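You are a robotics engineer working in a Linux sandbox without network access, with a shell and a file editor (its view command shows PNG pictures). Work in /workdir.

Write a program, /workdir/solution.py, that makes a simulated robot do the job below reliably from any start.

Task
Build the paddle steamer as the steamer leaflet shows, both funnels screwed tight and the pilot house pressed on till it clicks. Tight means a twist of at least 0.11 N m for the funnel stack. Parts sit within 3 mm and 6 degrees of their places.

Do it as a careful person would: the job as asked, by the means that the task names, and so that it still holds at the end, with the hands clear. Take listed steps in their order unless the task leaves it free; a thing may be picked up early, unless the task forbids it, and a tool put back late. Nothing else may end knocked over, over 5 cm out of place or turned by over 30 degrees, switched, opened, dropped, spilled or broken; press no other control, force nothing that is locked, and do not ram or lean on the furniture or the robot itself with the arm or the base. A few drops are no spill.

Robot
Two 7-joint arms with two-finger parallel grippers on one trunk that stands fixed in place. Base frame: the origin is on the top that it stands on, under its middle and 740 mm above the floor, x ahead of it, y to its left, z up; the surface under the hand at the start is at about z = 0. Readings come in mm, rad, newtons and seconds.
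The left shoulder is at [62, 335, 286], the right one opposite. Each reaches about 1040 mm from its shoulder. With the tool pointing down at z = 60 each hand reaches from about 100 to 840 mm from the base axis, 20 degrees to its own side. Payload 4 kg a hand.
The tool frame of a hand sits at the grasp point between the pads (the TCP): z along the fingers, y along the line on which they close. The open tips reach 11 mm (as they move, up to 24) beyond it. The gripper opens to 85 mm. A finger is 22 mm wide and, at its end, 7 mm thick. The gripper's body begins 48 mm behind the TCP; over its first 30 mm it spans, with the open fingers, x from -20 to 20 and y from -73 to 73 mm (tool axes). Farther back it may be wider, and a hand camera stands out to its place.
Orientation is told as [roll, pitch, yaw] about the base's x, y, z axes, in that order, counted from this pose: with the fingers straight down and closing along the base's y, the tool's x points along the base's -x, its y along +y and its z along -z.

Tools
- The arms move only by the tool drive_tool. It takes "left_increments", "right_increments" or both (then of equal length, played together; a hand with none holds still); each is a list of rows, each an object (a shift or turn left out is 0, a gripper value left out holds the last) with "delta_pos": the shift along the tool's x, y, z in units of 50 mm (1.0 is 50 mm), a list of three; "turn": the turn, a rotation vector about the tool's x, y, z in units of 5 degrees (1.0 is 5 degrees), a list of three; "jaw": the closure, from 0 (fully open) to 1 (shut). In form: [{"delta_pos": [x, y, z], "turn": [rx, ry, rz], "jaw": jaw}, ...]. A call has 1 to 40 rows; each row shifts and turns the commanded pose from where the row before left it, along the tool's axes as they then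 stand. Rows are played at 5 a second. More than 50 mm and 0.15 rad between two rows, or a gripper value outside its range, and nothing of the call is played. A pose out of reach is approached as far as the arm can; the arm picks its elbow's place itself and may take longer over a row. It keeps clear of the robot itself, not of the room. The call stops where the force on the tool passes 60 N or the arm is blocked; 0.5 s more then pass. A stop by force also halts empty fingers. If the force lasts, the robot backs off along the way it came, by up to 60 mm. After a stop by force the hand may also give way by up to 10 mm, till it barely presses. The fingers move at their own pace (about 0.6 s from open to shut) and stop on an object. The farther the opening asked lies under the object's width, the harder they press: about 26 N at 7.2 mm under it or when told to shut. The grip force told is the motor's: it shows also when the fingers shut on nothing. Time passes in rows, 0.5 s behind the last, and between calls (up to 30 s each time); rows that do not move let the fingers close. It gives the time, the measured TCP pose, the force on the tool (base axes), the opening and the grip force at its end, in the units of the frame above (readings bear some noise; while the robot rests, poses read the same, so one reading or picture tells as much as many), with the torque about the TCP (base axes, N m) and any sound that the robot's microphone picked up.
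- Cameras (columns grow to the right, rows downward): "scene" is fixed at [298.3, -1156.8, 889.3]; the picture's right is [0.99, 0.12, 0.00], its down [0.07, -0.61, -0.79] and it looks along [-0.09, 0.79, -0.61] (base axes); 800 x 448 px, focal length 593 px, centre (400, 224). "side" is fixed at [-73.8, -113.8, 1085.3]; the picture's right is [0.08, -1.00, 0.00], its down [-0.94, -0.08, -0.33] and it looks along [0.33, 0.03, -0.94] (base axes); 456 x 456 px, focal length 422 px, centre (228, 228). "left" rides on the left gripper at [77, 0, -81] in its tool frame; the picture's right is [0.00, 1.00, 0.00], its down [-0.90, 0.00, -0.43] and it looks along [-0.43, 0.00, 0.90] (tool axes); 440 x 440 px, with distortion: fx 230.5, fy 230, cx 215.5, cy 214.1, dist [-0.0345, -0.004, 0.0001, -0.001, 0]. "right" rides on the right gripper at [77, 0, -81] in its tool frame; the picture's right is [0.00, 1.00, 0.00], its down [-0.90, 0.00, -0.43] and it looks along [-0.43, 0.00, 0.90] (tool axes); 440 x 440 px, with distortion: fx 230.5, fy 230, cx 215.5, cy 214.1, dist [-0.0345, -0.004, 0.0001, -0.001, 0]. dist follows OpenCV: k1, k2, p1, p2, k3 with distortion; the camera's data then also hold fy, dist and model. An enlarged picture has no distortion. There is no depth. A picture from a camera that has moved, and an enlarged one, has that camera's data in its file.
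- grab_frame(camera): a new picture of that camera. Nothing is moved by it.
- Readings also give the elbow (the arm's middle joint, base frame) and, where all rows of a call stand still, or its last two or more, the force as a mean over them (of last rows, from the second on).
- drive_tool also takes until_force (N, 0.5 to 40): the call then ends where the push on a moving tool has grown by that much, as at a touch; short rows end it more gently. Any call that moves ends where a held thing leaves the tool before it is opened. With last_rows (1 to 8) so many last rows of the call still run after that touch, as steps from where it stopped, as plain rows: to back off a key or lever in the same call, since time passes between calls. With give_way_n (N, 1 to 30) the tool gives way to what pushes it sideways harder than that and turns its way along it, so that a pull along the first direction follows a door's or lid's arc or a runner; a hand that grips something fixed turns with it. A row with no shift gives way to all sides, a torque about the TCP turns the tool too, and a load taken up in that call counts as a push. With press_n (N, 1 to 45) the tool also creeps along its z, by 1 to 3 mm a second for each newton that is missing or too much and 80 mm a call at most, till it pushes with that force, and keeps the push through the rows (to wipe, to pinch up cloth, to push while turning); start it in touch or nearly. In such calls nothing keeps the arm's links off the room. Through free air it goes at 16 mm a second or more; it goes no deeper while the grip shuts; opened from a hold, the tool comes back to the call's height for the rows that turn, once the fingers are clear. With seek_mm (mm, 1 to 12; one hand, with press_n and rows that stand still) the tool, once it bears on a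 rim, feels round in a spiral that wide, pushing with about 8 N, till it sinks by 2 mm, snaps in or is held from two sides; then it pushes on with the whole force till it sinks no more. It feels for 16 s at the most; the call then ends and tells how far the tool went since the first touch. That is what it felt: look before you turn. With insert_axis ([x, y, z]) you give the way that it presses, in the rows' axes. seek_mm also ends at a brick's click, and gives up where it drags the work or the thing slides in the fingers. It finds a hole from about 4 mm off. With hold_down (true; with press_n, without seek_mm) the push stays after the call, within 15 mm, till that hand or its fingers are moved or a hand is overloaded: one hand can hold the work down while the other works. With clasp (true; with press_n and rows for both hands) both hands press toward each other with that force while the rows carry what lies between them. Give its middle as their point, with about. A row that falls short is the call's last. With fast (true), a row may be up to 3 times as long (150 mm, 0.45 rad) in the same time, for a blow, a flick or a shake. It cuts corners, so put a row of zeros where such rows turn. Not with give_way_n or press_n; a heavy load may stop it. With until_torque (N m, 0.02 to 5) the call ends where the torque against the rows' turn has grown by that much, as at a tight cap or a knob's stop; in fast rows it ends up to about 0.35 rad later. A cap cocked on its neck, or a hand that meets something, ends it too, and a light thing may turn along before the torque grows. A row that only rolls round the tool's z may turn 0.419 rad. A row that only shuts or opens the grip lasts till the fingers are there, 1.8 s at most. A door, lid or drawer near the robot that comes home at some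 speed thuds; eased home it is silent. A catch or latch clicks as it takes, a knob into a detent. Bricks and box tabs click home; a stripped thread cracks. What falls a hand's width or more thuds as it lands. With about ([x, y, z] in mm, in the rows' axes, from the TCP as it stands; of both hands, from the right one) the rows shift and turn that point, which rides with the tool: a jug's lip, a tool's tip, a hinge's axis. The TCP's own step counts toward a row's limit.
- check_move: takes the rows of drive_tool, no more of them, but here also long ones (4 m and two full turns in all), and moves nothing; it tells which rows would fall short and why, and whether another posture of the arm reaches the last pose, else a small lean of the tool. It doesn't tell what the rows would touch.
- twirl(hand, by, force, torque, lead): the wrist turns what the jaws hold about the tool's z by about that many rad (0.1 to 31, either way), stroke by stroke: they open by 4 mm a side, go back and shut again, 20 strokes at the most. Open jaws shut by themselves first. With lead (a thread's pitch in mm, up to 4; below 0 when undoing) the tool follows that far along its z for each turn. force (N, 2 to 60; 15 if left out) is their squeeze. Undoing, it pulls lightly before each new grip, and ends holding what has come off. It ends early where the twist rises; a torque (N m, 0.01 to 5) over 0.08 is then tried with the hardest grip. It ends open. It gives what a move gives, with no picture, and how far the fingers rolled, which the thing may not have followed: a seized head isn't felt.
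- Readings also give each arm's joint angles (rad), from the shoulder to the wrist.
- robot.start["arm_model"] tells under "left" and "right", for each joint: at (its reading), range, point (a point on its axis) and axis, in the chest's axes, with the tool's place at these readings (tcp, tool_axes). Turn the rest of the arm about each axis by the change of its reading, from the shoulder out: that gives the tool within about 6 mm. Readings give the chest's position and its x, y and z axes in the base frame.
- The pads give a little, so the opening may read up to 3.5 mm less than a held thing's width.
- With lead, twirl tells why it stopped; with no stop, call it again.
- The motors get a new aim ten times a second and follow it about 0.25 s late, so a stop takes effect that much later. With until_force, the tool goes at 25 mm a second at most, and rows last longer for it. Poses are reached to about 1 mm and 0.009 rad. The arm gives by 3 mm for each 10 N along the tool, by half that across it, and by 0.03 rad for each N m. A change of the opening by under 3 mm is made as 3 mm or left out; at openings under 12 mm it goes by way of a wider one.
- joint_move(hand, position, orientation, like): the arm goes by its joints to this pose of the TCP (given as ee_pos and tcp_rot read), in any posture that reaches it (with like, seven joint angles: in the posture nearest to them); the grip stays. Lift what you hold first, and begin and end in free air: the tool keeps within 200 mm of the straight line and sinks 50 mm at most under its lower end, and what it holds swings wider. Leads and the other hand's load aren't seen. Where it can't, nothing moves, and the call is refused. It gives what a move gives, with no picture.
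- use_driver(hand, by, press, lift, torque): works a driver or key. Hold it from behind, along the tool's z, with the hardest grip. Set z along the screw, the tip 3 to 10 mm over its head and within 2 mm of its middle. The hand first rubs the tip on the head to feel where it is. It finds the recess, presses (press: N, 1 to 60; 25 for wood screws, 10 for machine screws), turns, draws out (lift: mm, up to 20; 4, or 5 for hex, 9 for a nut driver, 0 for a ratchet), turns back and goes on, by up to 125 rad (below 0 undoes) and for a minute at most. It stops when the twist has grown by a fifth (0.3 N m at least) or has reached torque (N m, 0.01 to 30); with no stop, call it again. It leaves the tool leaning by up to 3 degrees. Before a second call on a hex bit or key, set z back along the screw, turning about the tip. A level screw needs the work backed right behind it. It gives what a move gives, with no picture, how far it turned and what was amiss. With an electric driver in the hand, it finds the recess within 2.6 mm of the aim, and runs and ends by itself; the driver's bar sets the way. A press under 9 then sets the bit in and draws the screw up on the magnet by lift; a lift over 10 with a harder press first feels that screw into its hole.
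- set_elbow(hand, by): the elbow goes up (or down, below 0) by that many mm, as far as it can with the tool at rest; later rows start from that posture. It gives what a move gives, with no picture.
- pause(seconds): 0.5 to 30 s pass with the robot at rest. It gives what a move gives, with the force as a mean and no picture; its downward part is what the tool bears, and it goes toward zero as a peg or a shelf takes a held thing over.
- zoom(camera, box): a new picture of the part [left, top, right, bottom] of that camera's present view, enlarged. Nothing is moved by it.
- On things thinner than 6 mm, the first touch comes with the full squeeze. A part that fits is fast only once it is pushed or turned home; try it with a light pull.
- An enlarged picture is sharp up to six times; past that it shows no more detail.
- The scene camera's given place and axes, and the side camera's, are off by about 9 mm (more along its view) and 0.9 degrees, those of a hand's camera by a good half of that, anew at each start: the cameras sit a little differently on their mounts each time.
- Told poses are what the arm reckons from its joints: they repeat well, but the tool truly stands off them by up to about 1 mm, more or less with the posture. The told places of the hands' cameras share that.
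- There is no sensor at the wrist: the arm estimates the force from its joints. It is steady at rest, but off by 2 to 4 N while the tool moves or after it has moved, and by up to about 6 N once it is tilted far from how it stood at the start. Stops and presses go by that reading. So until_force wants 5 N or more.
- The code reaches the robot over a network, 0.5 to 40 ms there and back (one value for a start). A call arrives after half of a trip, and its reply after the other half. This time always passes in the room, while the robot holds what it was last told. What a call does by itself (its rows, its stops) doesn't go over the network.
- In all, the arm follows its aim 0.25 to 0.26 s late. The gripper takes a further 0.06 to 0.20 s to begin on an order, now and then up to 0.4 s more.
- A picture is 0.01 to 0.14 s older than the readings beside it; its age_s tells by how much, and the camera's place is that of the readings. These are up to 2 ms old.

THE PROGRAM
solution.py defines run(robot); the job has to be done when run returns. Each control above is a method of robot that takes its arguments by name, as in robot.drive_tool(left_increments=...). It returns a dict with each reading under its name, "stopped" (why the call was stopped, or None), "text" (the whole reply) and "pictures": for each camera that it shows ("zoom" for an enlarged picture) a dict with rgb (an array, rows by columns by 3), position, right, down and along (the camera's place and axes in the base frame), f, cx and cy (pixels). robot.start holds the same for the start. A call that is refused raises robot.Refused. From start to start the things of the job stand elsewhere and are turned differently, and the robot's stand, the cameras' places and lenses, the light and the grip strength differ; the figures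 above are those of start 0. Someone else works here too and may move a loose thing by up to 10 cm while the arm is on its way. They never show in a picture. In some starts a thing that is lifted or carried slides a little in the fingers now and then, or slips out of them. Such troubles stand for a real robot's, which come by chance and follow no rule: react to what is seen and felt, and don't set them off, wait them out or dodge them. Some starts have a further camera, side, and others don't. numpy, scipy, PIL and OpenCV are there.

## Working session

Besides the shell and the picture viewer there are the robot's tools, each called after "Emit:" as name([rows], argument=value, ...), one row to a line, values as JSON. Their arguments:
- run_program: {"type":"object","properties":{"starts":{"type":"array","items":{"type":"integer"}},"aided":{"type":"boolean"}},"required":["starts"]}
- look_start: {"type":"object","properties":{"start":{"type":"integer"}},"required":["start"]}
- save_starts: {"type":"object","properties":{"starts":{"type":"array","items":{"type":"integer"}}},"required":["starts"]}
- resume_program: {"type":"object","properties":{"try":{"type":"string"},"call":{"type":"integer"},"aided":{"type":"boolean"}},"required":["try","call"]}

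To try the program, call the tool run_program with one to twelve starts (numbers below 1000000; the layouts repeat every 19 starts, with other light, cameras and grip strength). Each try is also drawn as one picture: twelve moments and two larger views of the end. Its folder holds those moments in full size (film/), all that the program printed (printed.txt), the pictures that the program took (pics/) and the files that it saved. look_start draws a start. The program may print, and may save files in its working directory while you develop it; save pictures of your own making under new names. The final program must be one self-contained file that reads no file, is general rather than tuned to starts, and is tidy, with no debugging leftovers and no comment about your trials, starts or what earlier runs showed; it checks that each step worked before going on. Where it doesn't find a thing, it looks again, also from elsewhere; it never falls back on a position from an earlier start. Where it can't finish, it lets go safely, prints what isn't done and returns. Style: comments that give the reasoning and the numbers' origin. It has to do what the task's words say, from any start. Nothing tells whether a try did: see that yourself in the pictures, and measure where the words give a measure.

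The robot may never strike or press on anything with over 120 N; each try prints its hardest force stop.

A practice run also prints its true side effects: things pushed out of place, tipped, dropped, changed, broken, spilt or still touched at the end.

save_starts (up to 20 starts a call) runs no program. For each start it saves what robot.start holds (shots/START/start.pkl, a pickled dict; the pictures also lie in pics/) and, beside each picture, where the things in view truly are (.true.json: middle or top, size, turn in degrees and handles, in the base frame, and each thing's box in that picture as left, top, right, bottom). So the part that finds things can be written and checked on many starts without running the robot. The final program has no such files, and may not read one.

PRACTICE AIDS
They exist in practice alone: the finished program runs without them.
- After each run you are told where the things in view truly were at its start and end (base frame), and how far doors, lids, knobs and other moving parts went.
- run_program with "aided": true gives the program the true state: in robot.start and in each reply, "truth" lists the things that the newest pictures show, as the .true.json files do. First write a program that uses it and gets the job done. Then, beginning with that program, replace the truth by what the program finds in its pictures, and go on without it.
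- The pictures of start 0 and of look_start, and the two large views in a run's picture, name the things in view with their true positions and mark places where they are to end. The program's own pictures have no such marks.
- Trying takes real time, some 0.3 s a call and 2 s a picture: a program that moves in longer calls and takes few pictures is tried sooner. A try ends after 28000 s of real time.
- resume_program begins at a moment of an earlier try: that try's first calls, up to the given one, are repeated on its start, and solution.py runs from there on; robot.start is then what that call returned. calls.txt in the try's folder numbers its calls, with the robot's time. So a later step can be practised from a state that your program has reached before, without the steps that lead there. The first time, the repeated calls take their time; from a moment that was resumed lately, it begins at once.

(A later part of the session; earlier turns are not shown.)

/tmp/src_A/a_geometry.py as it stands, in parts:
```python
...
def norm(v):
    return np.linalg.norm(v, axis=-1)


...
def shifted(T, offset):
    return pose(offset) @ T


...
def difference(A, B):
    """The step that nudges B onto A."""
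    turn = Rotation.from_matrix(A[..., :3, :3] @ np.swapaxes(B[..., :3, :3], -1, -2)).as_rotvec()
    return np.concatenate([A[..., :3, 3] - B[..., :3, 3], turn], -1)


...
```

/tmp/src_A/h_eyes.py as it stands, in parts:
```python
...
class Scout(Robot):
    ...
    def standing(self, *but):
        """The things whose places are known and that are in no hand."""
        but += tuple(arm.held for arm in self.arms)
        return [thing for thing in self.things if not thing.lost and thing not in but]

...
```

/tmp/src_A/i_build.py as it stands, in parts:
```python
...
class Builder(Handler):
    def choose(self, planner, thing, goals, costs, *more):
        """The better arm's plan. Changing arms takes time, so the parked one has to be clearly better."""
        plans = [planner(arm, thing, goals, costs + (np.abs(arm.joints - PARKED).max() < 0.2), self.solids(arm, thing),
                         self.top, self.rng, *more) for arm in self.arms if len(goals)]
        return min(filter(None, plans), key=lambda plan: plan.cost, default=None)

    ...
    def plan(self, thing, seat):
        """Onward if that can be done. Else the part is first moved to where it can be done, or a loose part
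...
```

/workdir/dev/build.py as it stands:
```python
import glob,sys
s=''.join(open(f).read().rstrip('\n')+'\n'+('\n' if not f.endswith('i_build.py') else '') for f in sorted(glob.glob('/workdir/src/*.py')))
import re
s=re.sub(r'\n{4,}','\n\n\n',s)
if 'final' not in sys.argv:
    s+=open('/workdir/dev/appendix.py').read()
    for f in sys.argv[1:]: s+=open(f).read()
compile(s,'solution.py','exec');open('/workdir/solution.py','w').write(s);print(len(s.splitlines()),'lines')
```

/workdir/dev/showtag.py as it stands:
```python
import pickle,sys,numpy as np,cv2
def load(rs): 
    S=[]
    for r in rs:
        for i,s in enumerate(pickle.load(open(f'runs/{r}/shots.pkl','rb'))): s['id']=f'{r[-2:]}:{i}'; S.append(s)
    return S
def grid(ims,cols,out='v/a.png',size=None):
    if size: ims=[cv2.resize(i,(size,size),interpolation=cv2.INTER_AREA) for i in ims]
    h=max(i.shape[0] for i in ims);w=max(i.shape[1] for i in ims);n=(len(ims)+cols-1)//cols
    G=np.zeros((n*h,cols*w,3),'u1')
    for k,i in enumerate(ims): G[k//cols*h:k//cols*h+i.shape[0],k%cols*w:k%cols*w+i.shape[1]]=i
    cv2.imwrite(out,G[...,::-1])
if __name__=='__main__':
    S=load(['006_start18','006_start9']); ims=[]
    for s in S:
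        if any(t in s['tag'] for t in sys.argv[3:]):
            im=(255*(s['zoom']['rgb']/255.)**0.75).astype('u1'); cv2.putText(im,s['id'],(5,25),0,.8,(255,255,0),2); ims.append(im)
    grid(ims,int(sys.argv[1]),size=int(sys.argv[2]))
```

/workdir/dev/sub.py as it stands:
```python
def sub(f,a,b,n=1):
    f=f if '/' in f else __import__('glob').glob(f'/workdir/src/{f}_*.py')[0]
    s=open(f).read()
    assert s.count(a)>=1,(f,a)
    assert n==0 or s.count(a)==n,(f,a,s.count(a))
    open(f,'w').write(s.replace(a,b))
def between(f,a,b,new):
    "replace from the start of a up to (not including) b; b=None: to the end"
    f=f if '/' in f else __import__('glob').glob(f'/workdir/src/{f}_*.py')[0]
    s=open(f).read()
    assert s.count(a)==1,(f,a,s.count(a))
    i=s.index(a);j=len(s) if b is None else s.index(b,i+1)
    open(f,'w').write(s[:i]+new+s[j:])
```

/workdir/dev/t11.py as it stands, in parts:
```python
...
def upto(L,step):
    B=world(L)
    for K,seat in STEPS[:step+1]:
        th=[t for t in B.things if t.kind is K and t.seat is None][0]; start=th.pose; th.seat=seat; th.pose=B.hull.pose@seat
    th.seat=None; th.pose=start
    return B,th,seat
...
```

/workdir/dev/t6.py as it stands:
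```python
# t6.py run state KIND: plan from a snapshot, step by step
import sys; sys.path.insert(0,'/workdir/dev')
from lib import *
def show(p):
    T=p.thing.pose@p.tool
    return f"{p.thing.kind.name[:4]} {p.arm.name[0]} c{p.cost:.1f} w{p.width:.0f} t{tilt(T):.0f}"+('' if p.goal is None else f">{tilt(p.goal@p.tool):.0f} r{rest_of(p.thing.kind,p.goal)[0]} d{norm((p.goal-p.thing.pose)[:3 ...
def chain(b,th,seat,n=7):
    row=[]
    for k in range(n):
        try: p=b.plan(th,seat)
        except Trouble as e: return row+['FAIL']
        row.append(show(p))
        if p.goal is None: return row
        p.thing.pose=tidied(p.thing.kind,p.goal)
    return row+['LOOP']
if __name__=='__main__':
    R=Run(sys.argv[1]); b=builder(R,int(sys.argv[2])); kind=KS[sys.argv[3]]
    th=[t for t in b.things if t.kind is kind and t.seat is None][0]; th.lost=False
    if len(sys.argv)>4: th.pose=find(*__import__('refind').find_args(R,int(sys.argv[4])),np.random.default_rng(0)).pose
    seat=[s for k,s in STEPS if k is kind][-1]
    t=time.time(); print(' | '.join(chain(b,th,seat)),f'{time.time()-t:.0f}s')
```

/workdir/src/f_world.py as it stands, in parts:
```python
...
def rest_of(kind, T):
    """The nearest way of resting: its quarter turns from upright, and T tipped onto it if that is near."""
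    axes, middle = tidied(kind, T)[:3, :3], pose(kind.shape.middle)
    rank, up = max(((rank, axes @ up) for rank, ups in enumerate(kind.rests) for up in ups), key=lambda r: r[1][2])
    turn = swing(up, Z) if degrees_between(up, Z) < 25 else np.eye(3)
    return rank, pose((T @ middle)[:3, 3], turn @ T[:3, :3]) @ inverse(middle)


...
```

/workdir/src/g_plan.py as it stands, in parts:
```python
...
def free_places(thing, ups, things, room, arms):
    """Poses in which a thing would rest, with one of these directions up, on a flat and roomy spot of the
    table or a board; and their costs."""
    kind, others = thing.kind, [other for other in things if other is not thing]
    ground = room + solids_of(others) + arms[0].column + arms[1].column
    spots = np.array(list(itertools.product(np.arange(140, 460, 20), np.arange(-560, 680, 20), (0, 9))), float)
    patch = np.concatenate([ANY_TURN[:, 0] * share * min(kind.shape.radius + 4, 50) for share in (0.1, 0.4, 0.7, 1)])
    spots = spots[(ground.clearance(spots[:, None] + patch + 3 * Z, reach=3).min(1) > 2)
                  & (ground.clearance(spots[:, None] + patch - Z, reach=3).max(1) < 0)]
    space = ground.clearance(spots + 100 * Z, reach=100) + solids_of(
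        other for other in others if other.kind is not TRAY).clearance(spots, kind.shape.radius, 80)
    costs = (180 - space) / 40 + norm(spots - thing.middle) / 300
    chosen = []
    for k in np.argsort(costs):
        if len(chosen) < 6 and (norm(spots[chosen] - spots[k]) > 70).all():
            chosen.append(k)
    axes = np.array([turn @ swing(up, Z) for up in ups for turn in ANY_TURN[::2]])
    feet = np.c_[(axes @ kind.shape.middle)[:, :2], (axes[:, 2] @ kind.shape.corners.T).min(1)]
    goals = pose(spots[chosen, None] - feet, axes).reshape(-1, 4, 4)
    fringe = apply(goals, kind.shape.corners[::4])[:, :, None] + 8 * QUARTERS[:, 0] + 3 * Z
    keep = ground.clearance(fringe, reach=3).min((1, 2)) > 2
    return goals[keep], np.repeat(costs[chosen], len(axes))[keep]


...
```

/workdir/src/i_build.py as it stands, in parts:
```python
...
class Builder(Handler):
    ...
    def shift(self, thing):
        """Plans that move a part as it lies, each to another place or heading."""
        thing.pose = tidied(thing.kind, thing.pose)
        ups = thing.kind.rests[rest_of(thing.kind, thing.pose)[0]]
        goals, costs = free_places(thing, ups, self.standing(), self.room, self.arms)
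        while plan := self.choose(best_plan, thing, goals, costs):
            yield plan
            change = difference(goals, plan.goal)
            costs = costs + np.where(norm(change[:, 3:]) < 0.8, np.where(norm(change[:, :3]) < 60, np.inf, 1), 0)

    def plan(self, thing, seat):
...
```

```bash
cd /workdir && export OMP_NUM_THREADS=1 OPENBLAS_NUM_THREADS=1 && python3 - <<'E'
import sys; sys.path.insert(0,'dev')
from sub import sub
sub('g','''    costs = (180 - space) / 40 + norm(spots - thing.middle) / 300
    chosen = []
''','''    # Within about 280 mm of its own shoulder an arm can't bend enough to come straight down on a thing.
    cramped = sum(np.maximum(300 - norm((spots - arm.shoulder)[:, :2]), 0) for arm in arms)
    costs = (180 - space) / 40 + norm(spots - thing.middle) / 300 + cramped / 80
    chosen = []
''')
sub('i','''        ups = thing.kind.rests[rest_of(thing.kind, thing.pose)[0]]
        goals, costs = free_places(thing, ups, self.standing(), self.room, self.arms)
        while plan := self.choose(best_plan, thing, goals, costs):
            yield plan
            change = difference(goals, plan.goal)
            costs = costs + np.where(norm(change[:, 3:]) < 0.8, np.where(norm(change[:, :3]) < 60, np.inf, 1), 0)
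''','''        rank = rest_of(thing.kind, thing.pose)[0]
        goals, costs = free_places(thing, thing.kind.rests[rank], self.standing(), self.room, self.arms)
        while plan := self.choose(best_plan, thing, goals, costs):
            yield plan
            change = difference(goals, plan.goal)
            alike = (norm(change[:, 3:]) < 0.8) | (thing.kind.round and rank == 0)  # upright, it has no heading
            costs = costs + np.where(alike, np.where(norm(change[:, :3]) < 60, np.inf, 1), 0)
''')
E
cat > dev/t12.py <<'E'
# t12.py seeds...: the steps that need several handlings, in all layouts, with pose noise
import sys; sys.path.insert(0,'/workdir/dev')
from lib import *
from t11 import upto,chain
for seed in map(int,sys.argv[1:]):
  for L in range(19):
    for step in (7,8,10):
        B,th,seat=upto(L,step); B.rng=rng=np.random.default_rng(seed)
        for t in B.things:
            if t.seat is None and t is not B.hull: t.pose=shifted(t.pose,rng.normal(0,[.7,.7,0]))
        t=time.process_time(); print(f'{seed} L{L}',' | '.join(chain(B,th,seat)),f'#{time.process_time()-t:.1f}',flush=True)
E
(SRC=/tmp/src_A timeout 575 python3 dev/t12.py 1 2 3 > /tmp/a.txt 2>&1 &  timeout 575 python3 dev/t12.py 1 2 3 > /tmp/b.txt 2>&1; wait); for f in a b; do echo $f $(wc -l < /tmp/$f.txt) fails $(grep -c -E 'FAIL|LOOP' /tmp/$f.txt) $(awk -F'|' '{h[NF]++; s+=NF} END{printf "handlings %d:",s; for(k=1;k<7;k++) printf " %d",h[k]}' /tmp/$f.txt) $(awk -F'#' '{s+=$2} END{print s " s"}' /tmp/$f.txt); done; grep '^1 ' /tmp/b.txt | cut -c3-150 | awk -F'|' 'NF>2'
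```

```text
a 171 fails 1 handlings 353: 45 73 50 3 0 0 331.7 s
b 171 fails 0 handlings 345: 45 78 48 0 0 0 260.7 s
L1 funn r c6.8 w22 t14>17 r1 d193 | funn l c12.5 w22 t28>60 r0 d29 | funn r c6.0 w26 t0 #2.6
L1 funn r c6.0 w22 t18>17 r1 d91 | funn l c11.0 w22 t28>60 r0 d29 | funn r c6.0 w26 t0 #2.5
L3 funn l c7.8 w22 t0>2 r1 d194 | funn l c11.7 w22 t58>30 r0 d29 | funn r c6.0 w26 t0 #2.3
L3 funn r c6.5 w22 t2>17 r1 d56 | funn r c10.0 w22 t28>60 r0 d29 | funn r c6.1 w26 t0 #1.9
L4 funn l c6.5 w22 t3>2 r1 d153 | funn l c10.9 w22 t28>60 r0 d29 | funn r c5.9 w26 t0 #2.5
L4 funn r c6.6 w22 t17>17 r1 d151 | funn l c12.1 w22 t28>60 r0 d29 | funn r c5.9 w26 t0 #2.6
L5 funn r c8.5 w22 t33>32 r1 d156 | funn l c12.6 w22 t28>60 r0 d29 | funn r c6.1 w26 t0 #2.0
L6 funn r c7.3 w22 t3>2 r1 d43 | funn r c11.4 w22 t28>60 r0 d149 | funn r c5.9 w26 t0 #3.0
L7 funn r c6.6 w22 t13>2 r1 d106 | funn r c10.2 w22 t28>60 r0 d29 | funn r c6.2 w26 t0 #3.5
L7 funn r c8.7 w22 t33>32 r1 d183 | funn l c12.8 w22 t28>60 r0 d29 | funn r c6.2 w26 t0 #2.3
L11 funn r c6.7 w22 t17>17 r1 d156 | funn r c10.8 w22 t43>45 r0 d29 | funn r c6.1 w26 t0 #2.5
L13 funn r c7.8 w22 t3>2 r1 d247 | funn l c11.5 w22 t28>60 r0 d104 | funn l c6.6 w26 t0 #6.5
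L14 funn r c8.1 w22 t18>17 r1 d97 | funn r c10.6 w22 t58>30 r0 d29 | funn r c6.1 w26 t0 #4.1
L16 funn r c5.9 w22 t3>2 r1 d67 | funn r c10.3 w22 t28>60 r0 d29 | funn r c6.1 w26 t0 #2.7
L18 funn l c7.8 w22 t13>13 r1 d157 | funn l c12.1 w22 t28>60 r0 d29 | funn r c6.1 w26 t0 #3.0
L18 funn r c5.9 w22 t13>13 r1 d77 | funn r c10.4 w22 t28>60 r0 d29 | funn r c6.0 w26 t0 #3.3
```

```bash
cd /workdir && export OMP_NUM_THREADS=1 OPENBLAS_NUM_THREADS=1 && (SRC=/tmp/src_A python3 dev/t7.py 1000 160 > /tmp/a.txt 2>&1 &  python3 dev/t7.py 1000 160 > /tmp/b.txt 2>&1; wait); for f in a b; do echo $f $(wc -l < /tmp/$f.txt) fails $(grep -c -E 'FAIL|LOOP' /tmp/$f.txt) $(awk -F'|' '{h[NF]++; s+=NF} END{printf "handlings %d:",s; for(k=1;k<9;k++) printf " %d",h[k]}' /tmp/$f.txt); grep -E 'FAIL|LOOP|Error' /tmp/$f.txt | cut -c1-230; done
```

```text
a 160 fails 4 handlings 307: 68 56 24 9 1 1 0 1
1065 L17 pilo r0 at[ 73. 422.  15.] hull[508. -54.  15.] FAIL 10s
1156 L4 flag r0 at[367. 181.  35.] hull[93. 47. 35.] flag l c12.0 w0 t28>28 r0 d31 | flag l c14.1 w0 t32>32 r0 d37 | flag r c16.1 w0 t12>12 r0 d58 | flag r c18.8 w0 t26>26 r0 d61 | flag r c20.9 w0 t26>26 r0 d103 | flag r c15.5 w0 
1158 L12 barr r1 at[597. 503.  11.] hull[-525.  334.   11.] FAIL 3s
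1159 L7 flag r0 at[139. 230.  35.] hull[124. -56.  35.] flag r c19.7 w0 t13>13 r0 d36 | FAIL 10s
b 160 fails 4 handlings 310: 67 55 25 10 2 0 0 1
1065 L17 pilo r0 at[ 73. 422.  15.] hull[508. -54.  15.] FAIL 10s
1156 L4 flag r0 at[367. 181.  35.] hull[93. 47. 35.] flag l c12.0 w0 t28>28 r0 d31 | flag l c14.1 w0 t32>32 r0 d37 | flag r c16.1 w0 t12>12 r0 d58 | flag r c18.8 w0 t26>26 r0 d61 | flag r c20.9 w0 t26>26 r0 d103 | flag r c15.5 w0 
1158 L12 barr r1 at[597. 503.  11.] hull[-525.  334.   11.] FAIL 3s
1159 L7 flag r0 at[139. 230.  35.] hull[124. -56.  35.] flag r c19.7 w0 t13>13 r0 d36 | FAIL 10s
```

```bash
cd /workdir && python3 dev/build.py final && cp solution.py dev/final_033.py && cp -r src /tmp/src_033 && awk 'length>120' solution.py | wc -l && (python3 -m pyflakes solution.py 2>/dev/null; true) && diff dev/final_026.py solution.py
```

```text
2287 lines
0
1009,1010c1009,1010
<     def hand_clearance(self, tool, balls, solids):
<         return (solids + self.column).clearance(apply(tool, balls[:, :3]), balls[:, 3]).min(-1)
---
>     def hand_clearance(self, tool, balls, solids, reach=40.0):
>         return (solids + self.column).clearance(apply(tool, balls[:, :3]), balls[:, 3], reach).min(-1)
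1056,1057c1056,1057
<         def stops(q, count):
<             """The tool drawn up or back, the arm folded, and some postures at random on the way to that."""
---
>         def stops(q):
>             """The tool drawn up or back, and the arm folded."""
1062,1063c1062
<             chance = q + (folded[1] - q) * rng.uniform(0.1, 1, (count, 1)) + rng.normal(0, 0.2, (count, 7))
<             found = [*self.follow(np.tile(q, (4, 1)), np.array(back), 8), *folded, *chance]
---
>             found = [*self.follow(np.tile(q, (4, 1)), np.array(back), 8), *folded]
1066,1071c1065,1086
<         for count in (0, 15):
<             pairs = itertools.product(stops(self.joints, count), stops(goal, count))
<             routes = [[self.joints, *a, *b, goal] for a, b in pairs]
<             for route in sorted(routes, key=lambda r: (np.abs(np.diff(r, axis=0)).max(1) + 0.3).sum()):
<                 legs = list(zip(route, route[1:]))
<                 if all(free(a, b) for a, b in legs[::2] + legs[1::2]):
---
>         outs, ins = ([[end, *stop] for stop in stops(end)] for end in ends)
>         routes = [out + way_in[::-1] for out, way_in in itertools.product(outs, ins)]
>         for route in sorted(routes, key=lambda r: (np.abs(np.diff(r, axis=0)).max(1) + 0.3).sum()):
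>             legs = list(zip(route, route[1:]))
>             if all(free(a, b) for a, b in legs[::2] + legs[1::2]):
>                 return route[1:]
> 
>         # Failing those, the ways from both ends grow towards random postures till two of them meet.
>         outs, ins = ([way for way in ways if free(way[0], way[-1])] for ways in (outs, ins))
>         for _ in range(250):
>             ways, others = sorted((outs, ins), key=len)
>             aim = rng.dirichlet([0.5] * 3) @ [*ends, PARKED] + rng.normal(0, 0.6, 7)
>             way = min(ways, key=lambda way: norm(way[-1] - aim))
>             step = way[-1] + (aim - way[-1]) * min(1, rng.uniform(0.2, 1) / norm(aim - way[-1]))
>             if self.slack(step) > LIMIT_MARGIN and free(way[-1], step):
>                 ways.append(way + [step])
>                 other = min(others, key=lambda way: norm(way[-1] - step))
>                 if free(step, other[-1]):
>                     route = (ways[-1] + other[::-1])[::1 if ways is outs else -1]
>                     for k in reversed(range(1, len(route) - 1)):  # leave out the stops that aren't needed
>                         if free(route[k - 1], route[k + 1]):
>                             del route[k]
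1163c1178
<          + rod(80 * Z, np.array([-200, 0, 800.0]), 38))
---
>          + rod(80 * Z, np.array([-300, 0, 1160.0]), 38))
1167,1168c1182,1183
<     """The table, a wall on the left and at the back, the saw table on the right (200 mm high with its
<     boxes, more at its mitre gauge) and leaflets that lean back by 27 degrees."""
---
>     """The table, a wall on the left and at the back, the saw table on the right (200 mm high with its boxes,
>     more at its mitre gauge; its top juts out by 17 mm) and leaflets that lean back by 27 degrees."""
1171c1186
<               + block([-FAR, -FAR, 0], [120, right - 30, 250]))
---
>               + block([-FAR, -FAR, 0], [120, right - 30, 250]) + block([-FAR, -FAR, 88], [FAR, right + 17, 130]))
1452,1454c1467,1471
<         # The trunk's plate and the shoulder overhang the table, so the whole stroke is checked against them.
<         room = arm.hand_clearance(np.linspace(tools[rows], high[rows], 6), hand_balls(width), TRUNK).min(0)
<         costs[rows] += np.where(room > 2, opening(tools[rows], width, solids + arm.column, least)[1], np.inf)
---
>         costs[rows] += opening(tools[rows], width, solids + arm.column, least)[1]
>         # The trunk's plate, the shoulder and the saw table's top overhang, so the stroke's upper part is checked too.
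>         rows &= costs < np.inf
>         room = arm.hand_clearance(np.linspace(tools[rows], high[rows], 6)[2:], hand_balls(width), solids, 3)
>         costs[rows] += np.where(room.min(0) > least, 0, np.inf)
1508c1525,1527
<     costs = (180 - space) / 40 + norm(spots - thing.middle) / 300
---
>     # Within about 280 mm of its own shoulder an arm can't bend enough to come straight down on a thing.
>     cramped = sum(np.maximum(300 - norm((spots - arm.shoulder)[:, :2]), 0) for arm in arms)
>     costs = (180 - space) / 40 + norm(spots - thing.middle) / 300 + cramped / 80
1599c1618,1619
<         """Things may be moved at any time, so crossing moves keep over the tallest of them everywhere."""
---
>         """Things may be moved at any time, so crossing moves keep over the tallest of them everywhere.
>         They also keep out of the space well behind the trunk, which the cameras don't survey."""
1601c1621,1622
<         return self.room + other.body(other.joints) + block([-FAR, -FAR, 0], [FAR, FAR, self.top])
---
>         return (self.room + other.body(other.joints) + block([-FAR, -FAR, 0], [FAR, FAR, self.top])
>                 + block([-FAR, -FAR, 0], [-450, FAR, FAR]))
2029,2030c2050,2051
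<         ups = thing.kind.rests[rest_of(thing.kind, thing.pose)[0]]
<         goals, costs = free_places(thing, ups, self.standing(), self.room, self.arms)
---
>         rank = rest_of(thing.kind, thing.pose)[0]
>         goals, costs = free_places(thing, thing.kind.rests[rank], self.standing(), self.room, self.arms)
2034c2055,2056
<             costs = costs + np.where(norm(change[:, 3:]) < 0.8, np.where(norm(change[:, :3]) < 60, np.inf, 1), 0)
---
>             alike = (norm(change[:, 3:]) < 0.8) | (thing.kind.round and rank == 0)  # upright, it has no heading
>             costs = costs + np.where(alike, np.where(norm(change[:, :3]) < 60, np.inf, 1), 0)
2074c2096
<         return not thing.lost and aside < 2.5 and -5 < up < height and lean < 5 and turn < (6 if thing.fast else 4.5)
---
>         return not thing.lost and aside < 2.5 and -5 < up < height and lean < 5 and turn < (6 if thing.fast else 4)
```

Emit:
run_program(starts=[136,137,138,139,140,141,142,143,144,145,146,147])

```text
start 136: the program ran to its end; ended at 1245 s after 684 calls; force stops 0; side effects: none; picture: runs/033_start136/film.png
truly, at the start (base frame, mm): steamer hull middle [265.0, -18.0, 54.0], turned -121.0 degrees; saloon block middle [195.0, 363.0, 24.0], turned 60.0 degrees; promenade deck middle [309.0, 300.0, 21.0], turned -85.0 degrees; berth block middle [180.0, -443.0, 22.0], turned -149.0 degrees; steamer roof middle [380.0, -333.0, 18.0], turned -94.0 degrees; paddle wheel middle [427.0, 344.0, 33.0], turned 40.0 degrees; toy barrel middle [409.0, 232.0, 24.0], turned 147.0 degrees; toy barrel middle [361.0, 338.0, 24.0], turned -174.0 degrees; toy flagstaff middle [229.0, -357.0, 44.0], turned 26.0 degrees; funnel stack middle [202.0, -262.0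, 20.0], turned 162.0 degrees; funnel stack middle [460.0, -430.0, 19.0], turned -42.0 degrees; pilot house middle [276.0, -264.0, 24.0], turned -56.0 degrees; long notched log middle [477.0, -750.0, 145.0], turned -90.0 degrees; long notched log middle [442.0, -750.0, 145.0], turned -90.0 degrees; long notched log middle [407.0, -750.0, 145.0], turned -91.0 degrees; steamer leaflet middle [595.0, 199.0, 133.0], turned -92.0 degrees
truly, at the end (base frame, mm): steamer hull middle [265.0, -19.0, 54.0], turned -122.0 degrees; saloon block middle [268.0, -13.0, 39.0], turned -122.0 degrees; promenade deck middle [267.0, -15.0, 58.0], turned -122.0 degrees; berth block middle [268.0, -12.0, 75.0], turned -122.0 degrees; steamer roof middle [266.0, -16.0, 96.0], turned -122.0 degrees; paddle wheel middle [335.0, 96.0, 30.0], turned 58.0 degrees; toy barrel middle [222.0, -117.0, 33.0], turned 77.0 degrees; toy barrel middle [195.0, -101.0, 33.0], turned 146.0 degrees; toy flagstaff middle [193.0, -134.0, 59.0], turned -123.0 degrees; funnel stack middle [293.0, 27.0, 122.0], turned -19.0 degrees; funnel stack middle [266.0, -17.0, 122.0], turned -16.0 degrees; pilot house middle [241.0, -56.0, 111.0], turned -32.0 degrees
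The steamer is built: the funnels bore 0.18 and 0.19 N m, and the pilot house clicked.

start 137: the program ran to its end; ended at 1069 s after 621 calls; force stops 0; side effects: none; picture: runs/033_start137/film.png
truly, at the start (base frame, mm): steamer hull middle [308.0, 94.0, 54.0], turned 29.0 degrees; saloon block middle [178.0, 441.0, 24.0], turned 6.0 degrees; promenade deck middle [296.0, 468.0, 21.0], turned -86.0 degrees; berth block middle [265.0, -173.0, 22.0], turned 93.0 degrees; steamer roof middle [450.0, -273.0, 22.0], turned 98.0 degrees; paddle wheel middle [390.0, 556.0, 33.0], turned -86.0 degrees; toy barrel middle [269.0, 350.0, 24.0], turned -5.0 degrees; toy barrel middle [177.0, 354.0, 24.0], turned -72.0 degrees; toy flagstaff middle [332.0, -353.0, 35.0], turned -5.0 degrees; funnel stack middle [105.0, -91.0, 12.0], turned -175.0 degrees; funnel stack middle [253.0, -299.0, 21.0], turned 165.0 degrees; pilot house middle [415.0, -87.0, 24.0], turned -37.0 degrees; tower leaflet middle [604.0, -125.0, 133.0], turned -90.0 degrees; steamer leaflet middle [596.0, 329.0, 133.0], turned -91.0 degrees; fittings board middle [336.0, -194.0, 9.0], turned -92.0 degrees; deck board middle [301.0, 470.0, 9.0], turned -86.0 degrees
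truly, at the end (base frame, mm): steamer hull middle [309.0, 92.0, 54.0], turned 27.0 degrees; saloon block middle [303.0, 88.0, 39.0], turned 27.0 degrees; promenade deck middle [306.0, 89.0, 58.0], turned 27.0 degrees; berth block middle [302.0, 88.0, 75.0], turned 27.0 degrees; steamer roof middle [307.0, 90.0, 96.0], turned 27.0 degrees; paddle wheel middle [189.0, 31.0, 30.0], turned -153.0 degrees; toy barrel middle [411.0, 125.0, 33.0], turned 84.0 degrees; toy barrel middle [397.0, 154.0, 33.0], turned -2.0 degrees; toy flagstaff middle [431.0, 152.0, 59.0], turned 26.0 degrees; funnel stack middle [308.0, 91.0, 122.0], turned -123.0 degrees; funnel stack middle [261.0, 68.0, 122.0], turned -119.0 degrees; pilot house middle [349.0, 111.0, 111.0], turned 27.0 degrees
The steamer is built: the funnels bore 0.39 and 0.25 N m, and the pilot house clicked.

start 138: the program ran to its end; ended at 1216 s after 654 calls; force stops 0; side effects: none; picture: runs/033_start138/film.png
truly, at the start (base frame, mm): steamer hull middle [274.0, 35.0, 54.0], turned -158.0 degrees; saloon block middle [183.0, 325.0, 24.0], turned 72.0 degrees; promenade deck middle [316.0, 372.0, 21.0], turned -94.0 degrees; berth block middle [205.0, -252.0, 22.0], turned 150.0 degrees; steamer roof middle [312.0, -259.0, 26.0], turned -92.0 degrees; paddle wheel middle [422.0, 478.0, 33.0], turned -136.0 degrees; toy barrel middle [331.0, 247.0, 24.0], turned -85.0 degrees; toy barrel middle [491.0, 192.0, 11.0], turned -88.0 degrees; toy flagstaff middle [187.0, -158.0, 44.0], turned -139.0 degrees; funnel stack middle [458.0, -155.0, 20.0], turned 98.0 degrees; funnel stack middle [216.0, -350.0, 21.0], turned 119.0 degrees; pilot house middle [331.0, -95.0, 14.0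], turned -171.0 degrees; tower leaflet middle [604.0, -175.0, 133.0], turned -90.0 degrees; steamer leaflet middle [604.0, 285.0, 133.0], turned -90.0 degrees; fittings board middle [317.0, -255.0, 9.0], turned -92.0 degrees; deck board middle [321.0, 374.0, 9.0], turned -94.0 degrees
truly, at the end (base frame, mm): steamer hull middle [273.0, 33.0, 54.0], turned -158.0 degrees; saloon block middle [279.0, 36.0, 39.0], turned -158.0 degrees; promenade deck middle [277.0, 35.0, 58.0], turned -158.0 degrees; berth block middle [280.0, 36.0, 75.0], turned -158.0 degrees; steamer roof middle [275.0, 34.0, 96.0], turned -158.0 degrees; paddle wheel middle [398.0, 82.0, 30.0], turned -158.0 degrees; toy barrel middle [180.0, -21.0, 33.0], turned -70.0 degrees; toy barrel middle [169.0, 9.0, 33.0], turned -168.0 degrees; toy flagstaff middle [147.0, -17.0, 59.0], turned -159.0 degrees; funnel stack middle [275.0, 34.0, 122.0], turned -53.0 degrees; funnel stack middle [323.0, 53.0, 122.0], turned 23.0 degrees; pilot house middle [231.0, 17.0, 111.0], turned -158.0 degrees
The steamer is built: the funnels bore 0.31 and 0.19 N m, and the pilot house clicked.

start 139: the program ran to its end; ended at 1255 s after 682 calls; force stops 0; side effects: none; picture: runs/033_start139/film.png
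truly, at the start (base frame, mm): steamer hull middle [267.0, 60.0, 54.0], turned 159.0 degrees; saloon block middle [188.0, 388.0, 24.0], turned -60.0 degrees; promenade deck middle [324.0, 363.0, 21.0], turned -96.0 degrees; berth block middle [179.0, -196.0, 22.0], turned -142.0 degrees; steamer roof middle [411.0, -390.0, 18.0], turned -179.0 degrees; paddle wheel middle [448.0, 479.0, 33.0], turned -75.0 degrees; toy barrel middle [320.0, 490.0, 24.0], turned 140.0 degrees; toy barrel middle [435.0, 238.0, 24.0], turned 138.0 degrees; toy flagstaff middle [241.0, -406.0, 44.0], turned 56.0 degrees; funnel stack middle [304.0, -397.0, 20.0], turned 33.0 degrees; funnel stack middle [485.0, -130.0, 12.0], turned 39.0 degrees; pilot house middle [378.0, -257.0, 24.0], turned -36.0 degrees; tower leaflet middle [604.0, -175.0, 133.0], turned -90.0 degrees; steamer leaflet middle [604.0, 285.0, 133.0], turned -90.0 degrees; fittings board middle [330.0, -281.0, 9.0], turned -85.0 degrees; deck board middle [329.0, 365.0, 9.0], turned -96.0 degrees
truly, at the end (base frame, mm): steamer hull middle [261.0, 59.0, 54.0], turned 157.0 degrees; saloon block middle [267.0, 56.0, 39.0], turned 157.0 degrees; promenade deck middle [265.0, 58.0, 58.0], turned 157.0 degrees; berth block middle [268.0, 56.0, 75.0], turned 157.0 degrees; steamer roof middle [264.0, 58.0, 96.0], turned 157.0 degrees; paddle wheel middle [385.0, 6.0, 30.0], turned 157.0 degrees; toy barrel middle [169.0, 115.0, 33.0], turned 49.0 degrees; toy barrel middle [157.0, 86.0, 33.0], turned 30.0 degrees; toy flagstaff middle [136.0, 112.0, 59.0], turned 158.0 degrees; funnel stack middle [310.0, 38.0, 122.0], turned 48.0 degrees; funnel stack middle [262.0, 58.0, 122.0], turned -106.0 degrees; pilot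 house middle [220.0, 77.0, 111.0], turned -23.0 degrees
The steamer is built: the funnels bore 0.31 and 0.25 N m, and the pilot house clicked.

start 140: the program ran to its end; ended at 1227 s after 653 calls; force stops 0; side effects: none; picture: runs/033_start140/film.png
truly, at the start (base frame, mm): steamer hull middle [224.0, 123.0, 54.0], turned 153.0 degrees; saloon block middle [154.0, 481.0, 24.0], turned -132.0 degrees; promenade deck middle [263.0, 408.0, 21.0], turned -92.0 degrees; berth block middle [125.0, -103.0, 22.0], turned -138.0 degrees; steamer roof middle [373.0, -82.0, 18.0], turned -113.0 degrees; paddle wheel middle [292.0, 645.0, 24.0], turned 78.0 degrees; toy barrel middle [172.0, 311.0, 24.0], turned -13.0 degrees; toy barrel middle [320.0, 413.0, 24.0], turned -18.0 degrees; toy flagstaff middle [258.0, -100.0, 44.0], turned -177.0 degrees; funnel stack middle [287.0, -332.0, 19.0], turned -41.0 degrees; funnel stack middle [192.0, -297.0, 21.0], turned 135.0 degrees; pilot house middle [324.0, -204.0, 24.0], turned 63.0 degrees; tower leaflet middle [554.0, -125.0, 133.0], turned -90.0 degrees; steamer leaflet middle [545.0, 357.0, 133.0], turned -88.0 degrees; fittings board middle [275.0, -197.0, 9.0], turned -86.0 degrees; deck board middle [268.0, 410.0, 9.0], turned -92.0 degrees
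truly, at the end (base frame, mm): steamer hull middle [226.0, 125.0, 54.0], turned 146.0 degrees; saloon block middle [232.0, 122.0, 39.0], turned 146.0 degrees; promenade deck middle [230.0, 123.0, 58.0], turned 145.0 degrees; berth block middle [233.0, 120.0, 75.0], turned 146.0 degrees; steamer roof middle [229.0, 124.0, 96.0], turned 146.0 degrees; paddle wheel middle [339.0, 50.0, 30.0], turned -34.0 degrees; toy barrel middle [129.0, 172.0, 33.0], turned -34.0 degrees; toy barrel middle [148.0, 198.0, 33.0], turned -98.0 degrees; toy flagstaff middle [114.0, 201.0, 59.0], turned 145.0 degrees; funnel stack middle [228.0, 124.0, 122.0], turned 142.0 degrees; funnel stack middle [271.0, 95.0, 122.0], turned 89.0 degrees; pilot house middle [190.0, 150.0, 111.0], turned 146.0 degrees
The steamer is built: the funnels bore 0.20 and 0.20 N m, and the pilot house clicked.

start 141: the program ran to its end; ended at 1025 s after 580 calls; force stops 0; side effects: none; picture: runs/033_start141/film.png
truly, at the start (base frame, mm): steamer hull middle [259.0, 10.0, 54.0], turned -156.0 degrees; saloon block middle [180.0, 266.0, 23.0], turned 106.0 degrees; promenade deck middle [324.0, 308.0, 21.0], turned -91.0 degrees; berth block middle [296.0, -390.0, 22.0], turned -2.0 degrees; steamer roof middle [349.0, -258.0, 24.0], turned -67.0 degrees; paddle wheel middle [443.0, 450.0, 30.0], turned -179.0 degrees; toy barrel middle [288.0, 437.0, 24.0], turned -29.0 degrees; toy barrel middle [425.0, 193.0, 24.0], turned -54.0 degrees; toy flagstaff middle [464.0, -305.0, 44.0], turned 157.0 degrees; funnel stack middle [311.0, -458.0, 16.0], turned 9.0 degrees; funnel stack middle [185.0, -125.0, 12.0], turned -89.0 degrees; pilot house middle [433.0,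 -373.0, 24.0], turned 13.0 degrees; steamer leaflet middle [590.0, 280.0, 133.0], turned -92.0 degrees; tower leaflet middle [604.0, -225.0, 133.0], turned -90.0 degrees; fittings board middle [319.0, -315.0, 9.0], turned -88.0 degrees; deck board middle [329.0, 310.0, 9.0], turned -91.0 degrees
truly, at the end (base frame, mm): steamer hull middle [255.0, 13.0, 54.0], turned -160.0 degrees; saloon block middle [262.0, 15.0, 39.0], turned -160.0 degrees; promenade deck middle [260.0, 15.0, 58.0], turned -160.0 degrees; berth block middle [263.0, 16.0, 75.0], turned -160.0 degrees; steamer roof middle [258.0, 14.0, 96.0], turned -160.0 degrees; paddle wheel middle [382.0, 59.0, 30.0], turned 20.0 degrees; toy barrel middle [161.0, -38.0, 33.0], turned -45.0 degrees; toy barrel middle [150.0, -9.0, 33.0], turned -163.0 degrees; toy flagstaff middle [128.0, -33.0, 59.0], turned -159.0 degrees; funnel stack middle [257.0, 14.0, 122.0], turned -54.0 degrees; funnel stack middle [306.0, 31.0, 122.0], turned 52.0 degrees; pilot house middle [214.0, -2.0, 111.0], turned 110.0 degrees
The steamer is built: the funnels bore 0.29 and 0.21 N m, and the pilot house clicked.

start 142: the program ran to its end; ended at 1382 s after 738 calls; force stops 0; side effects: none; picture: runs/033_start142/film.png
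truly, at the start (base frame, mm): steamer hull middle [324.0, 146.0, 54.0], turned -148.0 degrees; saloon block middle [177.0, 514.0, 24.0], turned 17.0 degrees; promenade deck middle [313.0, 466.0, 21.0], turned -82.0 degrees; berth block middle [186.0, -127.0, 22.0], turned 2.0 degrees; steamer roof middle [308.0, -125.0, 26.0], turned 104.0 degrees; paddle wheel middle [397.0, 540.0, 33.0], turned 143.0 degrees; toy barrel middle [200.0, 422.0, 24.0], turned -40.0 degrees; toy barrel middle [371.0, 357.0, 24.0], turned 48.0 degrees; toy flagstaff middle [254.0, 6.0, 5.0], turned 168.0 degrees; funnel stack middle [267.0, -352.0, 12.0], turned 49.0 degrees; funnel stack middle [385.0, -156.0, 21.0], turned 179.0 degrees; pilot house middle [410.0, -331.0, 14.0], turned -8.0 degrees; tower leaflet middle [604.0, -75.0, 133.0], turned -90.0 degrees; fittings board middle [325.0, -165.0, 9.0], turned -90.0 degrees; steamer leaflet middle [604.0, 385.0, 133.0], turned -90.0 degrees; deck board middle [317.0, 469.0, 9.0], turned -82.0 degrees
truly, at the end (base frame, mm): steamer hull middle [321.0, 147.0, 54.0], turned -152.0 degrees; saloon block middle [328.0, 150.0, 39.0], turned -152.0 degrees; promenade deck middle [325.0, 149.0, 58.0], turned -152.0 degrees; berth block middle [329.0, 151.0, 75.0], turned -152.0 degrees; steamer roof middle [324.0, 149.0, 96.0], turned -152.0 degrees; paddle wheel middle [440.0, 210.0, 30.0], turned -152.0 degrees; toy barrel middle [235.0, 83.0, 33.0], turned -73.0 degrees; toy barrel middle [220.0, 110.0, 33.0], turned -84.0 degrees; toy flagstaff middle [202.0, 83.0, 59.0], turned -148.0 degrees; funnel stack middle [323.0, 148.0, 122.0], turned -49.0 degrees; funnel stack middle [369.0, 173.0, 122.0], turned -87.0 degrees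; pilot house middle [282.0, 126.0, 111.0], turned 119.0 degrees
The steamer is built: the funnels bore 0.24 and 0.20 N m, and the pilot house clicked.

start 143: the program ran to its end; ended at 1340 s after 730 calls; force stops 0; side effects: none; picture: runs/033_start143/film.png
truly, at the start (base frame, mm): steamer hull middle [255.0, 72.0, 54.0], turned 19.0 degrees; saloon block middle [214.0, 461.0, 24.0], turned -44.0 degrees; promenade deck middle [331.0, 374.0, 21.0], turned -94.0 degrees; berth block middle [216.0, -279.0, 22.0], turned -89.0 degrees; steamer roof middle [295.0, -398.0, 19.0], turned -97.0 degrees; paddle wheel middle [452.0, 461.0, 33.0], turned -170.0 degrees; toy barrel middle [247.0, 332.0, 24.0], turned 68.0 degrees; toy barrel middle [386.0, 249.0, 24.0], turned -23.0 degrees; toy flagstaff middle [491.0, -260.0, 17.0], turned 100.0 degrees; funnel stack middle [415.0, -41.0, 12.0], turned 79.0 degrees; funnel stack middle [213.0, -172.0, 21.0], turned -11.0 degrees; pilot house middle [451.0, -208.0, 24.0], turned -29.0 degrees; steamer leaflet middle [604.0, 285.0, 133.0], turned -90.0 degrees; tower leaflet middle [604.0, -175.0, 133.0], turned -90.0 degrees; fittings board middle [316.0, -278.0, 9.0], turned -89.0 degrees; deck board middle [336.0, 376.0, 9.0], turned -94.0 degrees
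truly, at the end (base frame, mm): steamer hull middle [249.0, 63.0, 54.0], turned 15.0 degrees; saloon block middle [242.0, 61.0, 39.0], turned 15.0 degrees; promenade deck middle [245.0, 62.0, 58.0], turned 15.0 degrees; berth block middle [242.0, 61.0, 75.0], turned 15.0 degrees; steamer roof middle [246.0, 62.0, 96.0], turned 15.0 degrees; paddle wheel middle [119.0, 26.0, 30.0], turned -165.0 degrees; toy barrel middle [347.0, 107.0, 33.0], turned 66.0 degrees; toy barrel middle [356.0, 76.0, 33.0], turned -74.0 degrees; toy flagstaff middle [380.0, 99.0, 59.0], turned 18.0 degrees; funnel stack middle [247.0, 63.0, 122.0], turned 106.0 degrees; funnel stack middle [197.0, 49.0, 122.0], turned 63.0 degrees; pilot house middle [292.0, 75.0, 111.0], turned 17.0 degrees
The steamer is built: the funnels bore 0.24 and 0.19 N m, and the pilot house clicked.

start 144: the program ran to its end; ended at 1092 s after 608 calls; force stops 0; side effects: none; picture: runs/033_start144/film.png
truly, at the start (base frame, mm): steamer hull middle [244.0, -80.0, 54.0], turned -23.0 degrees; saloon block middle [221.0, 138.0, 24.0], turned -68.0 degrees; promenade deck middle [328.0, 239.0, 21.0], turned -85.0 degrees; berth block middle [180.0, -355.0, 22.0], turned 78.0 degrees; steamer roof middle [295.0, -326.0, 26.0], turned 95.0 degrees; paddle wheel middle [293.0, 444.0, 24.0], turned -74.0 degrees; toy barrel middle [434.0, 215.0, 24.0], turned 88.0 degrees; toy barrel middle [455.0, 271.0, 24.0], turned -74.0 degrees; toy flagstaff middle [225.0, -243.0, 44.0], turned 59.0 degrees; funnel stack middle [421.0, -382.0, 18.0], turned -53.0 degrees; funnel stack middle [254.0, -452.0, 21.0], turned -155.0 degrees; pilot house middle [384.0, -477.0, 24.0], turned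 18.0 degrees; long notched log middle [477.0, -750.0, 145.0], turned -90.0 degrees; long notched log middle [442.0, -750.0, 145.0], turned -90.0 degrees; long notched log middle [407.0, -750.0, 145.0], turned -91.0 degrees; log tray middle [425.0, -770.0, 148.0], turned -90.0 degrees
truly, at the end (base frame, mm): steamer hull middle [239.0, -82.0, 54.0], turned -33.0 degrees; saloon block middle [233.0, -79.0, 39.0], turned -33.0 degrees; promenade deck middle [236.0, -80.0, 58.0], turned -33.0 degrees; berth block middle [233.0, -78.0, 75.0], turned -33.0 degrees; steamer roof middle [237.0, -81.0, 96.0], turned -33.0 degrees; paddle wheel middle [125.0, -10.0, 30.0], turned -33.0 degrees; toy barrel middle [337.0, -126.0, 33.0], turned 61.0 degrees; toy barrel middle [320.0, -153.0, 33.0], turned -173.0 degrees; toy flagstaff middle [353.0, -155.0, 59.0], turned -31.0 degrees; funnel stack middle [193.0, -53.0, 122.0], turned -16.0 degrees; funnel stack middle [237.0, -81.0, 122.0], turned -64.0 degrees; pilot house middle [276.0, -107.0, 111.0], turned 57.0 degrees
The steamer is built: the funnels bore 0.21 and 0.26 N m, and the pilot house clicked.

start 145: the program ran to its end; ended at 1223 s after 670 calls; force stops 0; side effects: none; picture: runs/033_start145/film.png
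truly, at the start (base frame, mm): steamer hull middle [300.0, -44.0, 54.0], turned -86.0 degrees; saloon block middle [187.0, 208.0, 24.0], turned 159.0 degrees; promenade deck middle [308.0, 276.0, 21.0], turned -92.0 degrees; berth block middle [220.0, -453.0, 22.0], turned 113.0 degrees; steamer roof middle [362.0, -344.0, 23.0], turned -3.0 degrees; paddle wheel middle [486.0, 263.0, 24.0], turned 0.0 degrees; toy barrel middle [332.0, 155.0, 24.0], turned 92.0 degrees; toy barrel middle [219.0, 292.0, 24.0], turned -93.0 degrees; toy flagstaff middle [183.0, -283.0, 44.0], turned -144.0 degrees; funnel stack middle [233.0, -259.0, 21.0], turned -68.0 degrees; funnel stack middle [318.0, -482.0, 21.0], turned 12.0 degrees; pilot house middle [378.0, -525.0, 14.0], turned 125.0 degrees; long notched log middle [442.0, -750.0, 145.0], turned -90.0 degrees; long notched log middle [407.0, -750.0, 145.0], turned -91.0 degrees; long notched log middle [477.0, -751.0, 145.0], turned -90.0 degrees; long notched log middle [372.0, -749.0, 145.0], turned -91.0 degrees
truly, at the end (base frame, mm): steamer hull middle [297.0, -46.0, 54.0], turned -91.0 degrees; saloon block middle [297.0, -39.0, 39.0], turned -91.0 degrees; promenade deck middle [297.0, -41.0, 58.0], turned -91.0 degrees; berth block middle [297.0, -38.0, 75.0], turned -91.0 degrees; steamer roof middle [297.0, -43.0, 96.0], turned -91.0 degrees; paddle wheel middle [299.0, 89.0, 30.0], turned -91.0 degrees; toy barrel middle [312.0, -152.0, 33.0], turned 93.0 degrees; toy barrel middle [279.0, -152.0, 33.0], turned -80.0 degrees; toy flagstaff middle [295.0, -182.0, 59.0], turned -90.0 degrees; funnel stack middle [298.0, 8.0, 122.0], turned -5.0 degrees; funnel stack middle [297.0, -44.0, 122.0], turned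 6.0 degrees; pilot house middle [296.0, -90.0, 111.0], turned 88.0 degrees
truly, parts that move: mitre lock knob turns from 0 (shut) to 120 (open) degrees: -0 at the start, -0 to -0 on the way, -0 at the end
The steamer is built: the funnels bore 0.20 and 0.28 N m, and the pilot house clicked.

start 146: the program ran to its end; ended at 1038 s after 589 calls; force stops 0; side effects: none; picture: runs/033_start146/film.png
truly, at the start (base frame, mm): steamer hull middle [314.0, 134.0, 54.0], turned -128.0 degrees; saloon block middle [180.0, 448.0, 24.0], turned 50.0 degrees; promenade deck middle [296.0, 450.0, 21.0], turned -79.0 degrees; berth block middle [184.0, -325.0, 22.0], turned 60.0 degrees; steamer roof middle [309.0, -235.0, 26.0], turned -80.0 degrees; paddle wheel middle [433.0, 362.0, 33.0], turned -39.0 degrees; toy barrel middle [197.0, 321.0, 24.0], turned -30.0 degrees; toy barrel middle [482.0, 483.0, 15.0], turned -93.0 degrees; toy flagstaff middle [386.0, -99.0, 44.0], turned -141.0 degrees; funnel stack middle [423.0, -145.0, 21.0], turned -81.0 degrees; funnel stack middle [488.0, -270.0, 12.0], turned -5.0 degrees; pilot house middle [375.0, -238.0, 24.0], turned -80.0 degrees; steamer leaflet middle [604.0, 335.0, 133.0], turned -90.0 degrees; tower leaflet middle [604.0, -125.0, 133.0], turned -90.0 degrees; fittings board middle [313.0, -230.0, 9.0], turned -80.0 degrees; deck board middle [300.0, 454.0, 9.0], turned -79.0 degrees
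truly, at the end (base frame, mm): steamer hull middle [311.0, 131.0, 54.0], turned -128.0 degrees; saloon block middle [316.0, 136.0, 39.0], turned -129.0 degrees; promenade deck middle [314.0, 135.0, 58.0], turned -129.0 degrees; berth block middle [317.0, 137.0, 75.0], turned -128.0 degrees; steamer roof middle [313.0, 134.0, 96.0], turned -129.0 degrees; paddle wheel middle [396.0, 236.0, 30.0], turned 51.0 degrees; toy barrel middle [258.0, 38.0, 33.0], turned 2.0 degrees; toy barrel middle [233.0, 57.0, 33.0], turned 173.0 degrees; toy flagstaff middle [227.0, 25.0, 59.0], turned -127.0 degrees; funnel stack middle [345.0, 173.0, 122.0], turned -67.0 degrees; funnel stack middle [313.0, 132.0, 122.0], turned -158.0 degrees; pilot house middle [284.0, 97.0, 111.0], turned -39.0 degrees
truly, parts that move: mitre lock knob turns from 0 (shut) to 120 (open) degrees: -0 at the start, -0 to -0 on the way, -0 at the end
The steamer is built: the funnels bore 0.23 and 0.26 N m, and the pilot house clicked.

start 147: the program ran to its end; ended at 1288 s after 699 calls; force stops 0; side effects: none; picture: runs/033_start147/film.png
truly, at the start (base frame, mm): steamer hull middle [295.0, -8.0, 54.0], turned 36.0 degrees; saloon block middle [180.0, 198.0, 23.0], turned 147.0 degrees; promenade deck middle [320.0, 287.0, 21.0], turned -89.0 degrees; berth block middle [178.0, -406.0, 21.0], turned -124.0 degrees; steamer roof middle [315.0, -426.0, 25.0], turned 81.0 degrees; paddle wheel middle [416.0, 289.0, 33.0], turned -104.0 degrees; toy barrel middle [252.0, 313.0, 24.0], turned 60.0 degrees; toy barrel middle [319.0, 129.0, 11.0], turned -180.0 degrees; toy flagstaff middle [335.0, -251.0, 44.0], turned -38.0 degrees; funnel stack middle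 [242.0, -244.0, 21.0], turned 50.0 degrees; funnel stack middle [405.0, -587.0, 12.0], turned -85.0 degrees; pilot house middle [452.0, -382.0, 24.0], turned -111.0 degrees; tower leaflet middle [604.0, -275.0, 133.0], turned -90.0 degrees; steamer leaflet middle [586.0, 168.0, 133.0], turned -89.0 degrees; fittings board middle [327.0, -366.0, 9.0], turned -87.0 degrees
truly, at the end (base frame, mm): steamer hull middle [294.0, -8.0, 54.0], turned 30.0 degrees; saloon block middle [288.0, -12.0, 39.0], turned 30.0 degrees; promenade deck middle [290.0, -11.0, 58.0], turned 29.0 degrees; berth block middle [287.0, -12.0, 75.0], turned 30.0 degrees; steamer roof middle [291.0, -9.0, 96.0], turned 30.0 degrees; paddle wheel middle [176.0, -75.0, 30.0], turned -150.0 degrees; toy barrel middle [394.0, 31.0, 33.0], turned -13.0 degrees; toy barrel middle [378.0, 59.0, 33.0], turned 146.0 degrees; toy flagstaff middle [412.0, 59.0, 59.0], turned 31.0 degrees; funnel stack middle [247.0, -35.0, 122.0], turned 77.0 degrees; funnel stack middle [292.0, -9.0, 122.0], turned -170.0 degrees; pilot house middle [332.0, 14.0, 111.0], turned -60.0 degrees
truly, parts that move: mitre lock knob turns from 0 (shut) to 120 (open) degrees: -0 at the start, -0 to -0 on the way, -0 at the end
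The steamer is built: the funnels bore 0.33 and 0.19 N m, and the pilot house clicked.
```

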